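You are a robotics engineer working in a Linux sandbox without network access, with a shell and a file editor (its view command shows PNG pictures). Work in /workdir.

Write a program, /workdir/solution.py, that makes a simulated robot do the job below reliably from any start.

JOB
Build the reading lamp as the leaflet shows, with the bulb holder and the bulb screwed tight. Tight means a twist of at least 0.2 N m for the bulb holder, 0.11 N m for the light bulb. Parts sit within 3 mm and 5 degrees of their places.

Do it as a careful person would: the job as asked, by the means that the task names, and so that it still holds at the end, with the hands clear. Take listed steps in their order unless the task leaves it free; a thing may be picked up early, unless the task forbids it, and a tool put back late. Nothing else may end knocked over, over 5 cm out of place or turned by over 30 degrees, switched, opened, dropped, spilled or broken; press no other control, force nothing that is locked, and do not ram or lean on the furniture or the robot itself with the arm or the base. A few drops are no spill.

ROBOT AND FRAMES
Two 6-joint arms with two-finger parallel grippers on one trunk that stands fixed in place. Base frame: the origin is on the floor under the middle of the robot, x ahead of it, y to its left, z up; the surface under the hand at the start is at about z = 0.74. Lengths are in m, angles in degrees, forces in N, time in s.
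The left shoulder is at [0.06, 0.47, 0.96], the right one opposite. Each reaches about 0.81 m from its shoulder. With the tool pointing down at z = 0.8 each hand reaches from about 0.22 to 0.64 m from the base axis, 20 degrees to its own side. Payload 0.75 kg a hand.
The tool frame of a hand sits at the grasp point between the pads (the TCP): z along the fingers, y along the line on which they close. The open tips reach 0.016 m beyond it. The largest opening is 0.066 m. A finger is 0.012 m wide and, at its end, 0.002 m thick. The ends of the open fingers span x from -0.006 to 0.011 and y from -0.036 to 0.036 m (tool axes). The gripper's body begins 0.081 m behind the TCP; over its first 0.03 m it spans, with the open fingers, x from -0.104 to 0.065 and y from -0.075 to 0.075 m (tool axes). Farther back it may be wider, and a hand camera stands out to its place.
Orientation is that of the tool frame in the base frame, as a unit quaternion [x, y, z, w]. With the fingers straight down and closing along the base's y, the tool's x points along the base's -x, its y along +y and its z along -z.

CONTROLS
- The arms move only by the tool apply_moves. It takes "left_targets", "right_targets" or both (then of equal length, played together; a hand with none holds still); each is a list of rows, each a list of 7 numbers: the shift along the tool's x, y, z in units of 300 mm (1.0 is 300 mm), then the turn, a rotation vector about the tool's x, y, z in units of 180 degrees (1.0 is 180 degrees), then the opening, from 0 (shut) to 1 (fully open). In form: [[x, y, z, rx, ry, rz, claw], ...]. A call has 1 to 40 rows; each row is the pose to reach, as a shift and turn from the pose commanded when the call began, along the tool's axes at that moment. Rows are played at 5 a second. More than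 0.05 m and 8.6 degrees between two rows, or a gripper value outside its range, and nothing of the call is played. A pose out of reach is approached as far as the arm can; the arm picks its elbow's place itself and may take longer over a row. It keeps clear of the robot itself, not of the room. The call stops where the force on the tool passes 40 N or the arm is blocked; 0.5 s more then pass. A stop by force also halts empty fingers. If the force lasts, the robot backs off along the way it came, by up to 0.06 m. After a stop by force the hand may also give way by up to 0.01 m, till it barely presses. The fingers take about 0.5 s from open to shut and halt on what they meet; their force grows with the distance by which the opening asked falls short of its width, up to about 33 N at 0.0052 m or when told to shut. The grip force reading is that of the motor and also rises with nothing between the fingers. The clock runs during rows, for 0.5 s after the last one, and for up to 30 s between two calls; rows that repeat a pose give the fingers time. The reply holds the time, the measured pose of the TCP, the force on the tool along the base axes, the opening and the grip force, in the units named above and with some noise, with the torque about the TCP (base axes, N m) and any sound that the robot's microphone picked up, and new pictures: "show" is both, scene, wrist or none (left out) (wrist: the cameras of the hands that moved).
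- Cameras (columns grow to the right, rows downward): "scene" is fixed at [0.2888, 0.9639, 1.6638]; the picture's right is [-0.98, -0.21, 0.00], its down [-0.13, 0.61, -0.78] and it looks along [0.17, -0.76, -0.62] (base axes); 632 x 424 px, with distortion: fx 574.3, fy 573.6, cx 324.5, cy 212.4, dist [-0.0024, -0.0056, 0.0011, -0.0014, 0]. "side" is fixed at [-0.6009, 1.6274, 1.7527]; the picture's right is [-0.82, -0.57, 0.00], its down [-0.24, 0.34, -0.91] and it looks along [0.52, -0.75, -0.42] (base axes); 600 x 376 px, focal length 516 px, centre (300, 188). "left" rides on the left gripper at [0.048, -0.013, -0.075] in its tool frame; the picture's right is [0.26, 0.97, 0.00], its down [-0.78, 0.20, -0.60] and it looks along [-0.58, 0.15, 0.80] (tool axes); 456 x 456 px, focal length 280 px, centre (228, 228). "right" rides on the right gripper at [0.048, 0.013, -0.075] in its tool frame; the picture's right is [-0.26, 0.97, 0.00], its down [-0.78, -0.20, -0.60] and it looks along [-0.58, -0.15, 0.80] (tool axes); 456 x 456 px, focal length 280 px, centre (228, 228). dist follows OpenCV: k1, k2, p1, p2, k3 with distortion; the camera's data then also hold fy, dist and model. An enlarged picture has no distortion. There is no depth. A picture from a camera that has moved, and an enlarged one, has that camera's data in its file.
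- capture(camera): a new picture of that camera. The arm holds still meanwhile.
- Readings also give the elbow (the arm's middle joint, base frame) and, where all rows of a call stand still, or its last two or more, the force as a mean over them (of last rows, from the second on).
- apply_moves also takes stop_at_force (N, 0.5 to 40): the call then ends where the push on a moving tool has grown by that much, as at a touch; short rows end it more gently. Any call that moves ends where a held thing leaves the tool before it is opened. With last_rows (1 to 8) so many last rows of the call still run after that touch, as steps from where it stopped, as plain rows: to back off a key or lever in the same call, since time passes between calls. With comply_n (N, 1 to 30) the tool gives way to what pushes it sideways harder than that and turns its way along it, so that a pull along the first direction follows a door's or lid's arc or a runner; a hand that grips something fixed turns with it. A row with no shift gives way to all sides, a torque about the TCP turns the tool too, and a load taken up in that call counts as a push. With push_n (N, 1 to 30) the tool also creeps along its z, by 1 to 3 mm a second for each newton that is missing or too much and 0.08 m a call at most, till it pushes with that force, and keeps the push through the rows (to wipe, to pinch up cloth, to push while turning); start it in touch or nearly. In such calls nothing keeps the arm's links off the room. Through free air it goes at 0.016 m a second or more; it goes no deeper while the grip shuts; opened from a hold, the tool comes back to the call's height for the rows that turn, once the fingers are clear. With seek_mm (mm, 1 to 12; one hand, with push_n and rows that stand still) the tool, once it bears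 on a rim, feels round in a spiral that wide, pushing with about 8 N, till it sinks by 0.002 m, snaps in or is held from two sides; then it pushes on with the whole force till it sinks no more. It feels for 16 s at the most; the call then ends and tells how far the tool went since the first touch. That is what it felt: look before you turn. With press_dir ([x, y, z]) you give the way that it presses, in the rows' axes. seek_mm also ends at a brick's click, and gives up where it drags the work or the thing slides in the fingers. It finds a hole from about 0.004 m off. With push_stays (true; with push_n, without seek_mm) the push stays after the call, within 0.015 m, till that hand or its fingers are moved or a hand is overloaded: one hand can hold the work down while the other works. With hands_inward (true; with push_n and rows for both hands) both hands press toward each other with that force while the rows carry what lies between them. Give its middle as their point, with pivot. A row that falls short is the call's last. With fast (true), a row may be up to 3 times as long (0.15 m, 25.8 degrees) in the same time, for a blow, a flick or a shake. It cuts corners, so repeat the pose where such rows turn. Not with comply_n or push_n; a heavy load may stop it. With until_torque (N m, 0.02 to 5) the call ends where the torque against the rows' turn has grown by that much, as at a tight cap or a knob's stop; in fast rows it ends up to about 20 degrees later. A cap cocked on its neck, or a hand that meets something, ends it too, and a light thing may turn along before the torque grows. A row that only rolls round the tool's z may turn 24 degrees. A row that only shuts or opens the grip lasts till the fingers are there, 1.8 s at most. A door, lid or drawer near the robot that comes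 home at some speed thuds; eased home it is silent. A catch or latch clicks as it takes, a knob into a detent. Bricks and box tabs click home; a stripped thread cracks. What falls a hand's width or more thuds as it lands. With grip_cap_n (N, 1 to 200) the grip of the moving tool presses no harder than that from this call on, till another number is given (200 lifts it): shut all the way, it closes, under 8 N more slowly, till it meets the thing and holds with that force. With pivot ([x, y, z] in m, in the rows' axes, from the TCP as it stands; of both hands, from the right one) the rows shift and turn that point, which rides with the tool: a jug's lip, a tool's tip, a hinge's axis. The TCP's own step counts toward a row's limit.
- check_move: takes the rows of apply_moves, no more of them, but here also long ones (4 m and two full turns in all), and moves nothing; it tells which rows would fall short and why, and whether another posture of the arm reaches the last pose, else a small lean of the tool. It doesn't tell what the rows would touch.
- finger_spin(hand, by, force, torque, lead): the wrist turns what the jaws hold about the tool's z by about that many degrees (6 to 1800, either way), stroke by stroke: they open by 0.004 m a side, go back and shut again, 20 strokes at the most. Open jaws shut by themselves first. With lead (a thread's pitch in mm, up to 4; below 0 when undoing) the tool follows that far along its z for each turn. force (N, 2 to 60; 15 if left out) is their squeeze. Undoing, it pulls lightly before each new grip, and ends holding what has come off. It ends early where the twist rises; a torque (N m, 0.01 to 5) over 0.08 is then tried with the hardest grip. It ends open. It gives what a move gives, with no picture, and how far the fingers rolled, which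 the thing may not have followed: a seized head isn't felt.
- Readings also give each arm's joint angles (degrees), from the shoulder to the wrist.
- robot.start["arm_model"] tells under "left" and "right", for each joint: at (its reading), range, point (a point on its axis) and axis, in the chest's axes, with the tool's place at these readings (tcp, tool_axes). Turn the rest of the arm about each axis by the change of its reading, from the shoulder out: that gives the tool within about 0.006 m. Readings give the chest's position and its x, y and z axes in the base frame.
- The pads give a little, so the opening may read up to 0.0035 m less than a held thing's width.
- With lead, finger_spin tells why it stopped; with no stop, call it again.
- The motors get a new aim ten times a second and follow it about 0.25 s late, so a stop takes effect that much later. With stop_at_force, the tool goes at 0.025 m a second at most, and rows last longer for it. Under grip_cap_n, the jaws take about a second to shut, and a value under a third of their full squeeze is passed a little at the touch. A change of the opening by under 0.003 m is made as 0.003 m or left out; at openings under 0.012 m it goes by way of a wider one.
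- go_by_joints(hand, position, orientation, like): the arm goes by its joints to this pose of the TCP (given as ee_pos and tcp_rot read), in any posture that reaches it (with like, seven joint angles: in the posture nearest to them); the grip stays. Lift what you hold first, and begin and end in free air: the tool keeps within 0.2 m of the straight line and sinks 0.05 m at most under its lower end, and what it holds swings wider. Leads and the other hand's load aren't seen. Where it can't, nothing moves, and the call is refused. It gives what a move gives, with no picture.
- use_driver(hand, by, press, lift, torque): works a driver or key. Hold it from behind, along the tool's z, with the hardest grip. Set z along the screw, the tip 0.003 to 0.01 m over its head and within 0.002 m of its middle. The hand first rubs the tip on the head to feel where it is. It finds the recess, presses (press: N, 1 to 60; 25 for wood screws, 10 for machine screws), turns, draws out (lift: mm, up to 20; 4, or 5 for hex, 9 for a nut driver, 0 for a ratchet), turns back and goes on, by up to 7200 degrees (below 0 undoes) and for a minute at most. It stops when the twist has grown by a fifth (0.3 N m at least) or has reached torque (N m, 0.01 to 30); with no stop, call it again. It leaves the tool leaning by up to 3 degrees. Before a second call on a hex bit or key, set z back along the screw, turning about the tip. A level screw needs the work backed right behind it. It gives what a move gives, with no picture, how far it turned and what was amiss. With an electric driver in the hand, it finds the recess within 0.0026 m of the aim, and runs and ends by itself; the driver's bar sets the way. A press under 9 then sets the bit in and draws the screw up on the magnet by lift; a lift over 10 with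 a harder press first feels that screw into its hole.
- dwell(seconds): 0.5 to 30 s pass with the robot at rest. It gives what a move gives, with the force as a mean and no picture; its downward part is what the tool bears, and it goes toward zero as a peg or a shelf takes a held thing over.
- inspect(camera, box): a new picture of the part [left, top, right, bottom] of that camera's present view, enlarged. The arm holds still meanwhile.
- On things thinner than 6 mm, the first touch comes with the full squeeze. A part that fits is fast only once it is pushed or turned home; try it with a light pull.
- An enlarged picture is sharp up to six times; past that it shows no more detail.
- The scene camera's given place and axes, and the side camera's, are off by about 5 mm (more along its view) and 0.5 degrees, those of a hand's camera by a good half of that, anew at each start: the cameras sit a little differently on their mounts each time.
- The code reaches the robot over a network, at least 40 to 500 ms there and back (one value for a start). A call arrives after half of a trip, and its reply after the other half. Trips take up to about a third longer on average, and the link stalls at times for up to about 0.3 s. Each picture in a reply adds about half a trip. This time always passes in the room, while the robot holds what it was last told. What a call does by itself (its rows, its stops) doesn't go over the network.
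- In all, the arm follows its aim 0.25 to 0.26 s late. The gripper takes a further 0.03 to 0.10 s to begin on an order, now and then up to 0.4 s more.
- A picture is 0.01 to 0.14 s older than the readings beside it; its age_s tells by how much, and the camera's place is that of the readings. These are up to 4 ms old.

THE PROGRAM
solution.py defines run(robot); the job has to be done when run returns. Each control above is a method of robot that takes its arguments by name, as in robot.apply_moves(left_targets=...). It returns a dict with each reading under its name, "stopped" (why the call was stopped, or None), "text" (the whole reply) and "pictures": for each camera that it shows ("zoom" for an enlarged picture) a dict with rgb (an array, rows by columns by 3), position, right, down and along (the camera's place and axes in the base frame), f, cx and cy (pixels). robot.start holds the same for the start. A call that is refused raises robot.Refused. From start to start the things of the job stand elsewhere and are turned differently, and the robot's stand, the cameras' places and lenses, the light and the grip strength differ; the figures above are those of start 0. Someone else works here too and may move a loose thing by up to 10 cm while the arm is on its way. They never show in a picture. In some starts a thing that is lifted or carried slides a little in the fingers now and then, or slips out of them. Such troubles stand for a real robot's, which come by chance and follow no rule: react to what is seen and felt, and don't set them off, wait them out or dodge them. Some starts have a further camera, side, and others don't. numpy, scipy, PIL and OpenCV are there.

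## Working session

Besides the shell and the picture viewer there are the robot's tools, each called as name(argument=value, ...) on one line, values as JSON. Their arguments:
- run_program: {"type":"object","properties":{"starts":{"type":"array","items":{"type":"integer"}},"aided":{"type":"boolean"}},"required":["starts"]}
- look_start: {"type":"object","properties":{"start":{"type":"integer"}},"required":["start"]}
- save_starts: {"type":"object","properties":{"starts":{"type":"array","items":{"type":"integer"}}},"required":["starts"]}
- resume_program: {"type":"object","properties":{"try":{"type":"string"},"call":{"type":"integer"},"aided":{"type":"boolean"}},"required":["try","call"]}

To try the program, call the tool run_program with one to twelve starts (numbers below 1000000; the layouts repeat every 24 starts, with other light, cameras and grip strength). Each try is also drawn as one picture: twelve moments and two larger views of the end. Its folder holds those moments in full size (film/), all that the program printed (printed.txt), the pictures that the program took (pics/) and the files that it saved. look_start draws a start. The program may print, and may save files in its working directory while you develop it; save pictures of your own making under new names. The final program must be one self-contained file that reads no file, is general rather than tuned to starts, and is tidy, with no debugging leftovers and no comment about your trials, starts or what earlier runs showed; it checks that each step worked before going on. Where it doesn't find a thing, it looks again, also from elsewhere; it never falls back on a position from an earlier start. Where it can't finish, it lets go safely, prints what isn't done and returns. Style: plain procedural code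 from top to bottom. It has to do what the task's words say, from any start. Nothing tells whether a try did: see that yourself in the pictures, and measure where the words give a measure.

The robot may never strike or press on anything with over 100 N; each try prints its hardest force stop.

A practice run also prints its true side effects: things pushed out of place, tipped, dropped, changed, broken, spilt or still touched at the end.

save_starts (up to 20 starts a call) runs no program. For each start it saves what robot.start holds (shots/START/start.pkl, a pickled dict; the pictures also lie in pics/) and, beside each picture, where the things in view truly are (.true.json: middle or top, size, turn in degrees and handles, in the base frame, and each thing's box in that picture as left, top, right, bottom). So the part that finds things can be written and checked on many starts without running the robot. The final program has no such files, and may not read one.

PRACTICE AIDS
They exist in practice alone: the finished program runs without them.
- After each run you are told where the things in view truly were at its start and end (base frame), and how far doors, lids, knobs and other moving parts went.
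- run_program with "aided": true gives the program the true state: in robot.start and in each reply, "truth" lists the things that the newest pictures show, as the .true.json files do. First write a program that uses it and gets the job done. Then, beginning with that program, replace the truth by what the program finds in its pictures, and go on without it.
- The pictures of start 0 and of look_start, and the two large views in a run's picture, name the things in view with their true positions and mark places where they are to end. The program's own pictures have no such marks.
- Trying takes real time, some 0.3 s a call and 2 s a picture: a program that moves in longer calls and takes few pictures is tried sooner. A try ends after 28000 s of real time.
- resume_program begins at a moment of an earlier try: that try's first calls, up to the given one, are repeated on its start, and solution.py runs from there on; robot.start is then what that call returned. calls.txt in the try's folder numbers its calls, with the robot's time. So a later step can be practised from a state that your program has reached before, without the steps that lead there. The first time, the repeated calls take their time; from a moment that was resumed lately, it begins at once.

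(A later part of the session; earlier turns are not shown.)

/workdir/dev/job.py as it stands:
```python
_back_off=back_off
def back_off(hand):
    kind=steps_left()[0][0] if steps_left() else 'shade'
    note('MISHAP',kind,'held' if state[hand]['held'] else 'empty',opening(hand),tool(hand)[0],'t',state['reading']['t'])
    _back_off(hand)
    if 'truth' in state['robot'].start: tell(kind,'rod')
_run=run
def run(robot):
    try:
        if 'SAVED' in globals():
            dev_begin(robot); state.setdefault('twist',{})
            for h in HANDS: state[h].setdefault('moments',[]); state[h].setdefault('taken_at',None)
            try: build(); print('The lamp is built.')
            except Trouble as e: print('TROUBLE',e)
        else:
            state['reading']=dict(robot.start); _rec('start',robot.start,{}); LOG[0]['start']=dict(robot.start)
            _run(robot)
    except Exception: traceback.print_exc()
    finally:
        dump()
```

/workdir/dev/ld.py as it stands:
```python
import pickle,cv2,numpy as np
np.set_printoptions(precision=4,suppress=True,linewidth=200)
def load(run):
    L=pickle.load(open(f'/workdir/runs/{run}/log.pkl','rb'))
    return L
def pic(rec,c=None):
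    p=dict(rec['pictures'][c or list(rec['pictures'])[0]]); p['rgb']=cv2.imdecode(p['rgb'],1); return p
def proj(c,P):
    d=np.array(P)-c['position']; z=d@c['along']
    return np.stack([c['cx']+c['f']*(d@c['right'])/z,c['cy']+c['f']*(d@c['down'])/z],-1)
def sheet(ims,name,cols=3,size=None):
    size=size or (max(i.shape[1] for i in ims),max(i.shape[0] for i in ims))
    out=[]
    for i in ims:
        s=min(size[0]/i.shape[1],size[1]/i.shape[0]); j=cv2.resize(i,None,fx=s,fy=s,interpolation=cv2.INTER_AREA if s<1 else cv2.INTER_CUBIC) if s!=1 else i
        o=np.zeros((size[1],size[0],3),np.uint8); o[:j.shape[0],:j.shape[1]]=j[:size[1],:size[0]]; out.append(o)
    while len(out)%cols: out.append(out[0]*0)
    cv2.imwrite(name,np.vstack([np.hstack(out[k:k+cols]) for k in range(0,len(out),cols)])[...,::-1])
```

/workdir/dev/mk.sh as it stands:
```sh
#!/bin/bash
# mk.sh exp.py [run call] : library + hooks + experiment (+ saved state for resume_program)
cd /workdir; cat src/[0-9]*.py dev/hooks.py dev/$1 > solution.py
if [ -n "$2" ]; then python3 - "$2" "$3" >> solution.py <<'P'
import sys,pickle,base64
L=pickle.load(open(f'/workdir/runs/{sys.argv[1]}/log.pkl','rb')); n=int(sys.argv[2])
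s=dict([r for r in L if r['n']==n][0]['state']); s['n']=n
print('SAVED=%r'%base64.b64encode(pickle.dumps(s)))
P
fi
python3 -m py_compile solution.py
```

resume_program(try="032_start17", call=614, aided=true)

```text
start 17: the program ran to its end; ended at 1177 s after 107 calls; force stops 0; side effects: none; picture: runs/040_start17/film.png
truly, at the start (base frame, m): lamp foot middle [0.549, -0.069, 0.823], turned -56.0 degrees; brass collar middle [0.57, 0.198, 0.752], turned 0.0 degrees; cherry ball middle [0.67, 0.287, 0.764], turned 0.0 degrees; brass ring middle [0.47, 0.198, 0.751], turned 0.0 degrees; marble drum middle [0.67, 0.197, 0.758], turned 0.0 degrees; brass ring middle [0.57, 0.288, 0.751], turned 0.0 degrees; cherry cone middle [0.47, 0.288, 0.76], turned 0.0 degrees; brass dish middle [0.451, -0.315, 0.753], turned 3.0 degrees; opal sleeve middle [0.531, -0.31, 0.794], turned 3.0 degrees; lamp shade middle [0.647, -0.353, 0.775], turned 3.0 degrees; bulb holder middle [0.532, -0.41, 0.763], turned 3.0 degrees; light bulb middle [0.467, -0.414, 0.779], turned 3.0 degrees; grey bead tray middle [0.57, 0.243, 0.747], turned -90.0 degrees; grey shade tray middle [0.569, -0.358, 0.752], turned -87.0 degrees
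truly, at the end (base frame, m): lamp foot middle [0.294, -0.089, 0.823], turned -33.0 degrees; brass collar middle [0.294, -0.089, 0.776], turned -41.0 degrees; cherry ball middle [0.294, -0.088, 0.8], turned -52.0 degrees; brass ring middle [0.294, -0.088, 0.823], turned -27.0 degrees; marble drum middle [0.294, -0.089, 0.84], turned -46.0 degrees; brass ring middle [0.294, -0.088, 0.858], turned -51.0 degrees; cherry cone middle [0.294, -0.088, 0.877], turned -49.0 degrees; brass dish middle [0.294, -0.089, 0.898], turned 33.0 degrees; opal sleeve middle [0.295, -0.09, 0.943], turned 44.0 degrees; lamp shade middle [0.295, -0.091, 0.991], turned 28.0 degrees; bulb holder middle [0.294, -0.089, 0.912], turned 21.0 degrees; light bulb middle [0.294, -0.089, 0.945], turned 55.0 degrees; divider middle [0.385, 0.543, 0.784], turned -90.0 degrees; divider middle [0.385, 0.591, 0.784], turned -90.0 degrees; spindle middle [0.495, 0.54, 0.796], turned 0.0 degrees; divider middle [0.385, 0.639, 0.784], turned -90.0 degrees
the shade stood in the way of the bulb
the sleeve stood in the way of the bulb
```

```bash
cd /workdir; cut -c1-220 runs/040_start17/notes.txt
```

```text
  #617 refit shade 0.648 [ 0.6445 -0.3524  0.7463] [0.0004 0.0004 0.0003] [0. 0. 1.]
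  #619 refit shade 0.5858 [ 0.6446 -0.3524  0.7462] [ 0.0001 -0.     -0.0001] [0. 0. 1.]
  #625 held shade 0.6231 [ 0.001  -0.0001 -0.0002] tilt [0.2521 0.3989] 0.0192
  #633 PRINT the shade stood in the way of the bulb
  #634 TRUE {'name': 'opal sleeve', 'centre': [0.531, -0.31, 0.794], 'yaw': 3.0, 'tilt': 0, 'foot_top_z': [0.746, 0.842]}
  #634 TRUE {'name': 'lamp shade', 'centre': [0.301, -0.402, 0.769], 'yaw': 6.0, 'tilt': 0, 'foot_top_z': [0.74, 0.797]}
  #636 refit sleeve 0.6027 [ 0.5281 -0.3092  0.7457] [-0.      0.0002 -0.0003] [-0.  0.  1.]
  #638 refit sleeve 0.561 [ 0.5281 -0.3091  0.7454] [-0.      0.0001 -0.0002] [-0. -0.  1.]
  #646 held sleeve 0.6316 [0.0007 0.0002 0.0001] tilt [-0.4155 -0.1461] 0.0488
  #653 PRINT the sleeve stood in the way of the bulb
  #654 TRUE {'name': 'opal sleeve', 'centre': [0.303, -0.282, 0.788], 'yaw': 23.0, 'tilt': 0, 'foot_top_z': [0.74, 0.836]}
  #654 TRUE {'name': 'lamp shade', 'centre': [0.301, -0.402, 0.769], 'yaw': 6.0, 'tilt': 0, 'foot_top_z': [0.74, 0.797]}
  #654 ===== sleeve
  #658 refit sleeve 0.6161 [ 0.2993 -0.2809  0.7383] [-0.0007 -0.0009 -0.0017] [-0. -0.  1.]
  #660 refit sleeve 0.5768 [ 0.2993 -0.2809  0.7381] [-0.      0.0001 -0.0001] [-0. -0.  1.]
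  #671 held sleeve 0.6364 [ 0.0001 -0.0005  0.0002] tilt [-0.3437 -0.056 ] 0.0488
  #674 held sleeve 0.6407 [0.0004 0.001  0.0004] tilt [-0.8338 -0.6047] 0.0488
  #674 lamp [0.6884904503822327, 0.6884904503822327] [ 0.0006  0.0013 -0.0003]
  #676 held sleeve 0.6444 [-0.     -0.0006 -0.    ] tilt [-0.1322 -0.3999] 0.0488
  #676 lamp 0.6635 [ 0.2909 -0.0883  0.9723] [-0.0938 -0.0371]
  #679 held sleeve 0.5952 [-0.0006  0.0004 -0.0002] tilt [0.1263 0.1565] 0.0488
  #679 lamp 0.7163 [ 0.2907 -0.0876  0.9042] [-0.335  -0.0886]
  #683 in 0.0105 0.01
  #687 on lamp sleeve 0.5911 [ 0.0007 -0.0008  0.0047] [-0.4009 -0.154 ]
  #687 ===== shade
  #691 refit shade 0.6856 [ 0.2991 -0.4009  0.7384] [-0.0009 -0.0009 -0.0016] [-0.  0.  1.]
  #693 refit shade 0.6267 [ 0.299  -0.4008  0.7388] [-0.0001  0.0001  0.0004] [-0.  0.  1.]
  #701 held shade 0.6307 [ 0.0028  0.0021 -0.0006] tilt [-1.4438 -0.9098] 0.0192
  #704 held shade 0.5222 [-0.0012 -0.0016  0.0006] tilt [0.3415 1.1058] 0.0192
  #704 lamp [0.553311824798584, 0.1579788327217102] [-0.0003 -0.0017  0.0005]
  #706 held shade 0.5669 [-0.0003 -0.0005  0.0005] tilt [0.1723 0.0505] 0.0192
  #709 shade -0.0008
  #717 lamp found [ 0.2918 -0.0876  0.7364]
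  #719 lamp found [ 0.2918 -0.0873  0.7381]
  #719 on lamp shade 0.6883 [-0.0003 -0.0022  0.0003] [0.1623 0.1103]
  #721 TRUE {'name': 'opal sleeve', 'centre': [0.295, -0.09, 0.943], 'yaw': 44.0, 'tilt': 0, 'foot_top_z': [0.895, 0.991]}
  #721 TRUE {'name': 'lamp shade', 'centre': [0.295, -0.091, 0.991], 'yaw': 28.0, 'tilt': 0, 'foot_top_z': [0.963, 1.02]}
  #721 TRUE {'name': 'lamp foot', 'centre': [0.294, -0.089, 0.823], 'yaw': -33.0, 'tilt': 0, 'foot_top_z': [0.74, 0.907]}
```

```bash
cd /workdir; cp -r src src_v5; cd dev; ./mk.sh job.py; cat t33.py; cat t34.py
```

```text
import re,glob,sys,collections
import numpy as np
pat=sys.argv[1]
D=collections.defaultdict(list)
for f in sorted(glob.glob(f'/workdir/runs/{pat}_start*/notes.txt')):
    kind=None
    for l in open(f):
        w=l.replace('[',' ').replace(']',' ').split()
        if len(w)<2: continue
        if w[1]=='=====': kind=w[2]
        elif w[1]=='lamp' and w[2] not in('search','found','not'): D['lamp',kind].append(float(w[2]))
        elif w[1]=='held': D['held',kind].append(float(w[3]))
        elif w[1]=='refit': D['refit',kind].append(float(w[4]))
        elif w[1]=='regrip': D['regrip',kind].append(float(w[2]))
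        elif w[1]=='on': D['on z',kind].append(float(w[7])*1e3)
        elif w[1]=='in': D['in',kind].append((float(w[2])-float(w[3]))*1e3)
for k in sorted(D): print(k,len(D[k]),np.round(np.percentile(D[k],[0,10,50,90,100]),2))
from ld import *
import sys,glob
for f in sorted(glob.glob(f'/workdir/runs/{sys.argv[1]}_start*')):
    L=load(f.split('/')[-1]); last={}
    for r in L:
        T={t['name']:t for t in r.get('truth',[])} if r['pictures'] else {}
        for a,b in (('bulb holder','lamp foot'),('light bulb','bulb holder')):
            if a in T and b in T and T[a]['centre'][2]>.9 and abs(T[a]['centre'][0]-T[b]['centre'][0])<.003: last[a]=((T[a]['yaw']-T[b]['yaw']+180)%360-180,T[a]['foot_top_z'][0])
    print(f[-12:],last,{k:round(float(v),2) for k,v in L[-1]['state']['twist'].items()})
```

run_program(starts=[100,101,102,103,104,105,106,107,108,109,110,111], aided=true)

```text
start 100: the program ran to its end; ended at 1156 s after 688 calls; force stops 0; side effects: none; picture: runs/041_start100/film.png
truly, at the start (base frame, m): lamp foot middle [0.565, -0.093, 0.823], turned -104.0 degrees; brass collar middle [0.569, 0.21, 0.752], turned -5.0 degrees; cherry ball middle [0.676, 0.291, 0.764], turned -5.0 degrees; brass ring middle [0.469, 0.218, 0.751], turned -5.0 degrees; marble drum middle [0.668, 0.202, 0.758], turned -5.0 degrees; brass ring middle [0.576, 0.3, 0.751], turned -5.0 degrees; cherry cone middle [0.476, 0.308, 0.76], turned -5.0 degrees; brass dish middle [0.451, -0.34, 0.753], turned 9.0 degrees; opal sleeve middle [0.53, -0.328, 0.794], turned 9.0 degrees; lamp shade middle [0.65, -0.359, 0.775], turned 9.0 degrees; bulb holder middle [0.541, -0.427, 0.763], turned 9.0 degrees; light bulb middle [0.477, -0.437, 0.779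], turned 9.0 degrees; grey bead tray middle [0.572, 0.255, 0.747], turned -95.0 degrees
truly, at the end (base frame, m): lamp foot middle [0.289, -0.09, 0.823], turned -87.0 degrees; brass collar middle [0.289, -0.09, 0.776], turned -53.0 degrees; cherry ball middle [0.289, -0.09, 0.8], turned -63.0 degrees; brass ring middle [0.289, -0.09, 0.823], turned -49.0 degrees; marble drum middle [0.289, -0.09, 0.84], turned -58.0 degrees; brass ring middle [0.289, -0.09, 0.858], turned -64.0 degrees; cherry cone middle [0.289, -0.09, 0.877], turned -63.0 degrees; brass dish middle [0.289, -0.09, 0.898], turned 36.0 degrees; opal sleeve middle [0.289, -0.091, 0.943], turned 51.0 degrees; lamp shade middle [0.288, -0.091, 0.991], turned 57.0 degrees; bulb holder middle [0.289, -0.09, 0.912], turned 40.0 degrees; light bulb middle [0.289, -0.09, 0.945], turned 55.0 degrees; grey shade tray middle [0.573, -0.371, 0.752], turned -81.0 degrees
The lamp is built.

start 101: the program ran to its end; ended at 1189 s after 700 calls; force stops 0; side effects: none; picture: runs/041_start101/film.png
truly, at the start (base frame, m): lamp foot middle [0.553, -0.064, 0.823], turned -89.0 degrees; brass collar middle [0.568, 0.174, 0.752], turned -1.0 degrees; cherry ball middle [0.669, 0.262, 0.764], turned -1.0 degrees; brass ring middle [0.468, 0.176, 0.751], turned -1.0 degrees; marble drum middle [0.668, 0.172, 0.758], turned -1.0 degrees; brass ring middle [0.569, 0.264, 0.751], turned -1.0 degrees; cherry cone middle [0.469, 0.266, 0.76], turned -1.0 degrees; brass dish middle [0.453, -0.317, 0.753], turned 2.0 degrees; opal sleeve middle [0.533, -0.314, 0.794], turned 2.0 degrees; lamp shade middle [0.648, -0.361, 0.775], turned 2.0 degrees; bulb holder middle [0.532,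 -0.415, 0.763], turned 2.0 degrees; light bulb middle [0.467, -0.417, 0.779], turned 2.0 degrees; grey bead tray middle [0.568, 0.219, 0.747], turned -91.0 degrees; grey shade tray middle [0.57, -0.363, 0.752], turned -88.0 degrees; divider middle [0.385, 0.543, 0.784], turned -90.0 degrees; spindle middle [0.495, 0.54, 0.796], turned 0.0 degrees
truly, at the end (base frame, m): lamp foot middle [0.305, -0.102, 0.823], turned -73.0 degrees; brass collar middle [0.305, -0.103, 0.776], turned -37.0 degrees; cherry ball middle [0.305, -0.103, 0.8], turned -52.0 degrees; brass ring middle [0.305, -0.103, 0.858], turned -47.0 degrees; marble drum middle [0.305, -0.103, 0.84], turned -46.0 degrees; brass ring middle [0.305, -0.103, 0.823], turned -51.0 degrees; cherry cone middle [0.305, -0.103, 0.877], turned -48.0 degrees; brass dish middle [0.305, -0.102, 0.898], turned 31.0 degrees; opal sleeve middle [0.304, -0.102, 0.943], turned 41.0 degrees; lamp shade middle [0.304, -0.102, 0.991], turned 48.0 degrees; bulb holder middle [0.305, -0.102, 0.912], turned 35.0 degrees; light bulb middle [0.305, -0.102, 0.945], turned 52.0 degrees; divider middle [0.385, 0.543, 0.784], turned -90.0 degrees; brass finial middle [0.275, 0.53, 0.754], turned 0.0 degrees; divider middle [0.385, 0.591, 0.784], turned -90.0 degrees; brass finial middle [0.275, 0.58, 0.754], turned 0.0 degrees
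Looking again, as the ring is not in the fingers.
The lamp is built.

start 102: the program ran to its end; ended at 1483 s after 703 calls; force stops 1, the hardest at 40 N; side effects: none; picture: runs/041_start102/film.png
truly, at the start (base frame, m): lamp foot middle [0.545, -0.053, 0.823], turned -85.0 degrees; brass collar middle [0.573, 0.194, 0.752], turned 3.0 degrees; cherry ball middle [0.668, 0.29, 0.764], turned 3.0 degrees; brass ring middle [0.474, 0.189, 0.751], turned 3.0 degrees; marble drum middle [0.673, 0.2, 0.758], turned 3.0 degrees; brass ring middle [0.568, 0.284, 0.751], turned 3.0 degrees; cherry cone middle [0.469, 0.278, 0.76], turned 3.0 degrees; brass dish middle [0.458, -0.311, 0.753], turned -2.0 degrees; opal sleeve middle [0.538, -0.313, 0.794], turned -2.0 degrees; lamp shade middle [0.65, -0.366, 0.775], turned -2.0 degrees; bulb holder middle [0.53, -0.413, 0.763], turned -2.0 degrees; light bulb middle [0.466, -0.411, 0.779], turned -2.0 degrees; grey shade tray middle [0.572, -0.364, 0.752], turned -92.0 degrees; grey bead tray middle [0.571, 0.239, 0.747], turned -87.0 degrees
truly, at the end (base frame, m): lamp foot middle [0.305, -0.091, 0.823], turned -62.0 degrees; brass collar middle [0.304, -0.091, 0.776], turned -37.0 degrees; cherry ball middle [0.305, -0.09, 0.8], turned -50.0 degrees; brass ring middle [0.304, -0.092, 0.858], turned -34.0 degrees; marble drum middle [0.304, -0.091, 0.84], turned -45.0 degrees; brass ring middle [0.304, -0.091, 0.823], turned -48.0 degrees; cherry cone middle [0.304, -0.092, 0.877], turned -43.0 degrees; brass dish middle [0.304, -0.092, 0.898], turned 44.0 degrees; opal sleeve middle [0.304, -0.093, 0.943], turned 39.0 degrees; lamp shade middle [0.304, -0.093, 0.991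], turned 47.0 degrees; bulb holder middle [0.305, -0.091, 0.912], turned 35.0 degrees; light bulb middle [0.305, -0.091, 0.945], turned 52.0 degrees; divider middle [0.385, 0.543, 0.784], turned -90.0 degrees; brass finial middle [0.275, 0.53, 0.754], turned 0.0 degrees; divider middle [0.385, 0.591, 0.784], turned -90.0 degrees; spindle middle [0.495, 0.54, 0.796], turned 0.0 degrees
Looking again, as the right arm stopped in row 2 (right hand): the force on the tool passed its limit at 40 N 
The lamp is built.

start 103: the program ran to its end; ended at 1194 s after 734 calls; force stops 0; side effects: none; picture: runs/041_start103/film.png
truly, at the start (base frame, m): lamp foot middle [0.569, -0.103, 0.823], turned -96.0 degrees; brass collar middle [0.569, 0.2, 0.752], turned 10.0 degrees; cherry ball middle [0.652, 0.306, 0.764], turned 10.0 degrees; brass ring middle [0.471, 0.183, 0.751], turned 10.0 degrees; marble drum middle [0.667, 0.218, 0.758], turned 10.0 degrees; brass ring middle [0.553, 0.289, 0.751], turned 10.0 degrees; cherry cone middle [0.455, 0.272, 0.76], turned 10.0 degrees; brass dish middle [0.455, -0.349, 0.753], turned 2.0 degrees; opal sleeve middle [0.535, -0.345, 0.794], turned 2.0 degrees; lamp shade middle [0.65, -0.39, 0.775], turned 2.0 degrees; bulb holder middle [0.534, -0.445, 0.763], turned 2.0 degrees; light bulb middle [0.469, -0.448, 0.779], turned 2.0 degrees; grey shade tray middle [0.572, -0.394, 0.752], turned -88.0 degrees
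truly, at the end (base frame, m): lamp foot middle [0.289, -0.09, 0.823], turned -63.0 degrees; brass collar middle [0.289, -0.089, 0.776], turned -27.0 degrees; cherry ball middle [0.29, -0.089, 0.8], turned -41.0 degrees; brass ring middle [0.29, -0.089, 0.858], turned -35.0 degrees; marble drum middle [0.29, -0.089, 0.84], turned -37.0 degrees; brass ring middle [0.29, -0.089, 0.823], turned -37.0 degrees; cherry cone middle [0.289, -0.089, 0.877], turned -36.0 degrees; brass dish middle [0.289, -0.089, 0.898], turned 41.0 degrees; opal sleeve middle [0.288, -0.089, 0.943], turned 46.0 degrees; lamp shade middle [0.287, -0.089, 0.991], turned 54.0 degrees; bulb holder middle [0.289, -0.09, 0.912], turned 40.0 degrees; light bulb middle [0.289, -0.09, 0.945], turned 63.0 degrees; divider middle [0.385, 0.543, 0.784], turned -90.0 degrees; brass finial middle [0.275, 0.53, 0.754], turned 0.0 degrees; divider middle [0.385, 0.591, 0.784], turned -90.0 degrees; brass finial middle [0.275, 0.58, 0.754], turned 0.0 degrees
Looking again, as the ring is not in the fingers.
The lamp is built.

start 104: the program ran to its end; ended at 1252 s after 705 calls; force stops 0; side effects: none; picture: runs/041_start104/film.png
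truly, at the start (base frame, m): lamp foot middle [0.551, -0.093, 0.823], turned -83.0 degrees; brass collar middle [0.559, 0.18, 0.752], turned 5.0 degrees; cherry ball middle [0.65, 0.278, 0.764], turned 5.0 degrees; brass ring middle [0.46, 0.17, 0.751], turned 5.0 degrees; marble drum middle [0.659, 0.189, 0.758], turned 5.0 degrees; brass ring middle [0.551, 0.269, 0.751], turned 5.0 degrees; cherry cone middle [0.451, 0.26, 0.76], turned 5.0 degrees; brass dish middle [0.451, -0.337, 0.753], turned 4.0 degrees; opal sleeve middle [0.531, -0.331, 0.794], turned 4.0 degrees; lamp shade middle [0.647, -0.374, 0.775], turned 4.0 degrees; bulb holder middle [0.532, -0.431, 0.763], turned 4.0 degrees; light bulb middle [0.467, -0.436, 0.779], turned 4.0 degrees; grey shade tray middle [0.569, -0.379, 0.752], turned -86.0 degrees
truly, at the end (base frame, m): lamp foot middle [0.303, -0.094, 0.823], turned -52.0 degrees; brass collar middle [0.303, -0.094, 0.776], turned -27.0 degrees; cherry ball middle [0.304, -0.094, 0.8], turned -50.0 degrees; brass ring middle [0.304, -0.094, 0.823], turned -24.0 degrees; marble drum middle [0.303, -0.094, 0.84], turned -36.0 degrees; brass ring middle [0.303, -0.094, 0.858], turned -47.0 degrees; cherry cone middle [0.303, -0.094, 0.877], turned -35.0 degrees; brass dish middle [0.303, -0.094, 0.898], turned 58.0 degrees; opal sleeve middle [0.303, -0.094, 0.943], turned 45.0 degrees; lamp shade middle [0.303, -0.095, 0.991], turned 48.0 degrees; bulb holder middle [0.303, -0.094, 0.912], turned 47.0 degrees; light bulb middle [0.303, -0.094, 0.945], turned 57.0 degrees; divider middle [0.385, 0.543, 0.784], turned -90.0 degrees; brass finial middle [0.275, 0.53, 0.754], turned 0.0 degrees; divider middle [0.385, 0.591, 0.784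], turned -90.0 degrees; brass finial middle [0.275, 0.58, 0.754], turned 0.0 degrees
The lamp is built.

start 105: the program ran to its end; ended at 621 s after 209 calls; force stops 0; side effects: none; picture: runs/041_start105/film.png
truly, at the start (base frame, m): lamp foot middle [0.548, -0.036, 0.823], turned -94.0 degrees; brass collar middle [0.58, 0.171, 0.752], turned -3.0 degrees; cherry ball middle [0.685, 0.256, 0.764], turned -3.0 degrees; brass ring middle [0.48, 0.176, 0.751], turned -3.0 degrees; marble drum middle [0.68, 0.167, 0.758], turned -3.0 degrees; brass ring middle [0.585, 0.261, 0.751], turned -3.0 degrees; cherry cone middle [0.485, 0.266, 0.76], turned -3.0 degrees; brass dish middle [0.455, -0.3, 0.753], turned 0.0 degrees; opal sleeve middle [0.535, -0.3, 0.794], turned 0.0 degrees; lamp shade middle [0.648, -0.35, 0.775], turned 0.0 degrees; bulb holder middle [0.53, -0.4, 0.763], turned 0.0 degrees; light bulb middle [0.465, -0.4, 0.779], turned 0.0 degrees; divider middle [0.385, 0.687, 0.784], turned -90.0 degrees; divider middle [0.385, 0.639, 0.784], turned -90.0 degrees; divider middle [0.385, 0.591, 0.784], turned -90.0 degrees; brass finial middle [0.275, 0.63, 0.754], turned 0.0 degrees
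truly, at the end (base frame, m): lamp foot middle [0.278, -0.087, 0.823], turned -79.0 degrees; brass collar middle [0.58, 0.171, 0.752], turned -3.0 degrees; cherry ball middle [0.685, 0.256, 0.764], turned -3.0 degrees; brass ring middle [0.48, 0.176, 0.751], turned -3.0 degrees; marble drum middle [0.68, 0.167, 0.758], turned -3.0 degrees; brass ring middle [0.585, 0.261, 0.751], turned -3.0 degrees; cherry cone middle [0.485, 0.266, 0.76], turned -3.0 degrees; brass dish middle [0.455, -0.3, 0.753], turned 0.0 degrees; opal sleeve middle [0.535, -0.3, 0.794], turned 0.0 degrees; lamp shade middle [0.648, -0.35, 0.775], turned 0.0 degrees; bulb holder middle [0.53, -0.4, 0.763], turned 0.0 degrees; light bulb middle [0.465, -0.4, 0.779], turned 0.0 degrees; divider middle [0.385, 0.543, 0.784], turned -90.0 degrees; divider middle [0.385, 0.591, 0.784], turned -90.0 degrees; spindle middle [0.495, 0.54, 0.796], turned 0.0 degrees; divider middle [0.385, 0.639, 0.784], turned -90.0 degrees
Again, as the lamp is no longer where it was seen.
Looking again, as the foot could not be brought within reach.
Looking again, as the foot cannot be found.
Stopped, as the foot cannot be found. Not done: collar, ball, ring, drum, ring, cone, dish, holder, bulb, slee

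start 106: the program ran to its end; ended at 1209 s after 676 calls; force stops 0; side effects: none; picture: runs/041_start106/film.png
truly, at the start (base frame, m): lamp foot middle [0.558, -0.023, 0.823], turned -117.0 degrees; brass collar middle [0.578, 0.181, 0.752], turned -6.0 degrees; cherry ball middle [0.686, 0.26, 0.764], turned -6.0 degrees; brass ring middle [0.478, 0.191, 0.751], turned -6.0 degrees; marble drum middle [0.677, 0.171, 0.758], turned -6.0 degrees; brass ring middle [0.587, 0.27, 0.751], turned -6.0 degrees; cherry cone middle [0.487, 0.28, 0.76], turned -6.0 degrees; brass dish middle [0.451, -0.344, 0.753], turned 8.0 degrees; opal sleeve middle [0.531, -0.332, 0.794], turned 8.0 degrees; lamp shade middle [0.649, -0.366, 0.775], turned 8.0 degrees; bulb holder middle [0.539, -0.432, 0.763], turned 8.0 degrees; light bulb middle [0.475, -0.441, 0.779], turned 8.0 degrees; grey bead tray middle [0.582, 0.225, 0.747], turned -96.0 degrees
truly, at the end (base frame, m): lamp foot middle [0.307, -0.096, 0.823], turned -102.0 degrees; brass collar middle [0.308, -0.096, 0.776], turned -43.0 degrees; cherry ball middle [0.307, -0.097, 0.8], turned -57.0 degrees; brass ring middle [0.307, -0.097, 0.858], turned -48.0 degrees; marble drum middle [0.307, -0.097, 0.84], turned -57.0 degrees; brass ring middle [0.308, -0.097, 0.823], turned -62.0 degrees; cherry cone middle [0.308, -0.097, 0.877], turned -59.0 degrees; brass dish middle [0.307, -0.097, 0.898], turned 22.0 degrees; opal sleeve middle [0.307, -0.098, 0.943], turned 47.0 degrees; lamp shade middle [0.307, -0.098, 0.991], turned 53.0 degrees; bulb holder middle [0.307, -0.096, 0.912], turned 32.0 degrees; light bulb middle [0.307, -0.096, 0.945], turned 54.0 degrees; grey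 shade tray middle [0.572, -0.377, 0.752], turned -82.0 degrees
Again, as the right arm fell short.
The lamp is built.

start 107: the program ran to its end; ended at 1287 s after 698 calls; force stops 0; side effects: none; picture: runs/041_start107/film.png
truly, at the start (base frame, m): lamp foot middle [0.56, -0.034, 0.823], turned -112.0 degrees; brass collar middle [0.556, 0.179, 0.752], turned -9.0 degrees; cherry ball middle [0.67, 0.251, 0.764], turned -9.0 degrees; brass ring middle [0.458, 0.196, 0.751], turned -9.0 degrees; marble drum middle [0.655, 0.163, 0.758], turned -9.0 degrees; brass ring middle [0.571, 0.268, 0.751], turned -9.0 degrees; cherry cone middle [0.472, 0.284, 0.76], turned -9.0 degrees; brass dish middle [0.455, -0.347, 0.753], turned 6.0 degrees; opal sleeve middle [0.535, -0.338, 0.794], turned 6.0 degrees; lamp shade middle [0.653, -0.376, 0.775], turned 6.0 degrees; bulb holder middle [0.54, -0.438, 0.763], turned 6.0 degrees; light bulb middle [0.476, -0.445, 0.779], turned 6.0 degrees; grey shade tray middle [0.575, -0.384, 0.752], turned -84.0 degrees
truly, at the end (base frame, m): lamp foot middle [0.297, -0.088, 0.823], turned -97.0 degrees; brass collar middle [0.296, -0.087, 0.776], turned -49.0 degrees; cherry ball middle [0.297, -0.087, 0.8], turned -60.0 degrees; brass ring middle [0.296, -0.088, 0.858], turned -49.0 degrees; marble drum middle [0.297, -0.088, 0.84], turned -58.0 degrees; brass ring middle [0.297, -0.088, 0.823], turned -58.0 degrees; cherry cone middle [0.296, -0.088, 0.877], turned -61.0 degrees; brass dish middle [0.296, -0.088, 0.898], turned 35.0 degrees; opal sleeve middle [0.296, -0.089, 0.943], turned 48.0 degrees; lamp shade middle [0.296, -0.09, 0.991], turned 52.0 degrees; bulb holder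 middle [0.297, -0.088, 0.912], turned 18.0 degrees; light bulb middle [0.297, -0.088, 0.945], turned 52.0 degrees; grey shade tray middle [0.575, -0.384, 0.752], turned -84.0 degrees; spindle holder middle [0.495, 0.615, 0.751], turned -90.0 degrees
Looking again, as the right arm stopped in row 8 (right hand): the held thing left the tool; the commanded pos
The lamp is built.

start 108: the program ran to its end; ended at 1301 s after 718 calls; force stops 0; side effects: none; picture: runs/041_start108/film.png
truly, at the start (base frame, m): lamp foot middle [0.566, -0.119, 0.823], turned -95.0 degrees; brass collar middle [0.56, 0.197, 0.752], turned 5.0 degrees; cherry ball middle [0.652, 0.295, 0.764], turned 5.0 degrees; brass ring middle [0.46, 0.189, 0.751], turned 5.0 degrees; marble drum middle [0.659, 0.205, 0.758], turned 5.0 degrees; brass ring middle [0.552, 0.287, 0.751], turned 5.0 degrees; cherry cone middle [0.453, 0.278, 0.76], turned 5.0 degrees; brass dish middle [0.465, -0.303, 0.753], turned -5.0 degrees; opal sleeve middle [0.545, -0.31, 0.794], turned -5.0 degrees; lamp shade middle [0.653, -0.369, 0.775], turned -5.0 degrees; bulb holder middle [0.532, -0.409, 0.763], turned -5.0 degrees; light bulb middle [0.467, -0.404, 0.779], turned -5.0 degrees; grey bead tray middle [0.556, 0.242, 0.747], turned -85.0 degrees
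truly, at the end (base frame, m): lamp foot middle [0.292, -0.087, 0.823], turned -80.0 degrees; brass collar middle [0.292, -0.086, 0.776], turned -45.0 degrees; cherry ball middle [0.292, -0.087, 0.8], turned -58.0 degrees; brass ring middle [0.292, -0.087, 0.823], turned -38.0 degrees; marble drum middle [0.292, -0.087, 0.84], turned -55.0 degrees; brass ring middle [0.292, -0.087, 0.858], turned -56.0 degrees; cherry cone middle [0.292, -0.087, 0.877], turned -51.0 degrees; brass dish middle [0.292, -0.087, 0.898], turned 18.0 degrees; opal sleeve middle [0.292, -0.087, 0.943], turned 37.0 degrees; lamp shade middle [0.292, -0.087, 0.991], turned 45.0 degrees; bulb holder middle [0.292, -0.087, 0.912], turned 27.0 degrees; light bulb middle [0.292, -0.087, 0.945], turned 41.0 degrees; divider middle [0.385, 0.543, 0.784], turned -90.0 degrees; brass finial middle [0.275, 0.53, 0.754], turned 0.0 degrees; divider middle [0.385, 0.591, 0.784], turned -90.0 degrees; brass finial middle [0.275, 0.58, 0.754], turned 0.0 degrees
Looking again, as the drum is not in the fingers.
The lamp is built.

start 109: the program ran to its end; ended at 1184 s after 711 calls; force stops 0; side effects: none; picture: runs/041_start109/film.png
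truly, at the start (base frame, m): lamp foot middle [0.543, -0.025, 0.823], turned -114.0 degrees; brass collar middle [0.559, 0.17, 0.752], turned -6.0 degrees; cherry ball middle [0.667, 0.249, 0.764], turned -6.0 degrees; brass ring middle [0.459, 0.18, 0.751], turned -6.0 degrees; marble drum middle [0.658, 0.16, 0.758], turned -6.0 degrees; brass ring middle [0.568, 0.259, 0.751], turned -6.0 degrees; cherry cone middle [0.468, 0.269, 0.76], turned -6.0 degrees; brass dish middle [0.466, -0.35, 0.753], turned 1.0 degrees; opal sleeve middle [0.546, -0.349, 0.794], turned 1.0 degrees; lamp shade middle [0.659, -0.398, 0.775], turned 1.0 degrees; bulb holder middle [0.542, -0.449, 0.763], turned 1.0 degrees; light bulb middle [0.477, -0.45, 0.779], turned 1.0 degrees; grey bead tray middle [0.563, 0.215, 0.747], turned -96.0 degrees
truly, at the end (base frame, m): lamp foot middle [0.302, -0.094, 0.823], turned -101.0 degrees; brass collar middle [0.302, -0.094, 0.776], turned -45.0 degrees; cherry ball middle [0.302, -0.094, 0.8], turned -56.0 degrees; brass ring middle [0.302, -0.094, 0.823], turned -41.0 degrees; marble drum middle [0.303, -0.094, 0.84], turned -54.0 degrees; brass ring middle [0.302, -0.094, 0.858], turned -57.0 degrees; cherry cone middle [0.302, -0.094, 0.877], turned -58.0 degrees; brass dish middle [0.302, -0.094, 0.898], turned 31.0 degrees; opal sleeve middle [0.302, -0.094, 0.943], turned 43.0 degrees; lamp shade middle [0.302, -0.095, 0.991], turned 50.0 degrees; bulb holder middle [0.302, -0.094, 0.912], turned 43.0 degrees; light bulb middle [0.302, -0.094, 0.945], turned 62.0 degrees; divider middle [0.385, 0.543, 0.784], turned -90.0 degrees; divider middle [0.385, 0.591, 0.784], turned -90.0 degrees; spindle middle [0.495, 0.54,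 0.796], turned 0.0 degrees; spindle middle [0.495, 0.59, 0.796], turned 0.0 degrees
The lamp is built.

start 110: the program ran to its end; ended at 1232 s after 678 calls; force stops 0; side effects: none; picture: runs/041_start110/film.png
truly, at the start (base frame, m): lamp foot middle [0.553, -0.03, 0.823], turned -108.0 degrees; brass collar middle [0.569, 0.175, 0.752], turned 5.0 degrees; cherry ball middle [0.661, 0.273, 0.764], turned 5.0 degrees; brass ring middle [0.469, 0.166, 0.751], turned 5.0 degrees; marble drum middle [0.669, 0.183, 0.758], turned 5.0 degrees; brass ring middle [0.561, 0.264, 0.751], turned 5.0 degrees; cherry cone middle [0.462, 0.256, 0.76], turned 5.0 degrees; brass dish middle [0.455, -0.3, 0.753], turned 0.0 degrees; opal sleeve middle [0.535, -0.3, 0.794], turned 0.0 degrees; lamp shade middle [0.648, -0.35, 0.775], turned 0.0 degrees; bulb holder middle [0.53, -0.4, 0.763], turned 0.0 degrees; light bulb middle [0.465, -0.4, 0.779], turned 0.0 degrees; grey shade tray middle [0.57, -0.35, 0.752], turned -90.0 degrees; grey bead tray middle [0.565, 0.219, 0.747], turned -85.0 degrees
truly, at the end (base frame, m): lamp foot middle [0.284, -0.085, 0.823], turned -99.0 degrees; brass collar middle [0.284, -0.084, 0.776], turned -34.0 degrees; cherry ball middle [0.284, -0.084, 0.8], turned -49.0 degrees; brass ring middle [0.284, -0.084, 0.858], turned -32.0 degrees; marble drum middle [0.284, -0.084, 0.84], turned -43.0 degrees; brass ring middle [0.285, -0.084, 0.823], turned -45.0 degrees; cherry cone middle [0.285, -0.084, 0.877], turned -44.0 degrees; brass dish middle [0.285, -0.084, 0.898], turned 27.0 degrees; opal sleeve middle [0.284, -0.085, 0.943], turned 40.0 degrees; lamp shade middle [0.284, -0.086, 0.991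], turned 48.0 degrees; bulb holder middle [0.284, -0.085, 0.912], turned 33.0 degrees; light bulb middle [0.284, -0.085, 0.945], turned 47.0 degrees; divider middle [0.385, 0.543, 0.784], turned -90.0 degrees; divider middle [0.385, 0.591, 0.784], turned -90.0 degrees; spindle middle [0.495, 0.54, 0.796], turned 0.0 degrees; spindle middle [0.495, 0.59, 0.796], turned 0.0 degrees
The lamp is built.

start 111: the program ran to its end; ended at 1282 s after 703 calls; force stops 0; side effects: none; picture: runs/041_start111/film.png
truly, at the start (base frame, m): lamp foot middle [0.544, -0.113, 0.823], turned -90.0 degrees; brass collar middle [0.557, 0.171, 0.752], turned 1.0 degrees; cherry ball middle [0.654, 0.264, 0.764], turned 1.0 degrees; brass ring middle [0.457, 0.169, 0.751], turned 1.0 degrees; marble drum middle [0.656, 0.174, 0.758], turned 1.0 degrees; brass ring middle [0.554, 0.261, 0.751], turned 1.0 degrees; cherry cone middle [0.454, 0.259, 0.76], turned 1.0 degrees; brass dish middle [0.476, -0.304, 0.753], turned 0.0 degrees; opal sleeve middle [0.556, -0.304, 0.794], turned 0.0 degrees; lamp shade middle [0.669, -0.354, 0.775], turned 0.0 degrees; bulb holder middle [0.55, -0.404, 0.763], turned 0.0 degrees; light bulb middle [0.485, -0.404, 0.779], turned 0.0 degrees
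truly, at the end (base frame, m): lamp foot middle [0.291, -0.089, 0.823], turned -55.0 degrees; brass collar middle [0.291, -0.089, 0.776], turned -33.0 degrees; cherry ball middle [0.291, -0.09, 0.8], turned -55.0 degrees; brass ring middle [0.291, -0.089, 0.858], turned -35.0 degrees; marble drum middle [0.291, -0.089, 0.84], turned -45.0 degrees; brass ring middle [0.291, -0.089, 0.823], turned -48.0 degrees; cherry cone middle [0.291, -0.089, 0.877], turned -47.0 degrees; brass dish middle [0.291, -0.089, 0.898], turned 27.0 degrees; opal sleeve middle [0.29, -0.09, 0.943], turned 40.0 degrees; lamp shade middle [0.29, -0.091, 0.991], turned 48.0 degrees; bulb holder middle [0.291, -0.089, 0.912], turned 28.0 degrees; light bulb middle [0.291, -0.089, 0.945], turned 49.0 degrees; divider middle [0.385, 0.543, 0.784], turned -90.0 degrees; brass finial middle [0.275, 0.53, 0.754], turned 0.0 degrees; divider middle [0.385, 0.591, 0.784], turned -90.0 degrees; spindle middle [0.495, 0.54, 0.796], turned 0.0 degrees
Looking again, as the collar is not in the fingers.
Looking again, as the ball has swung in the fingers.
The lamp is built.
```

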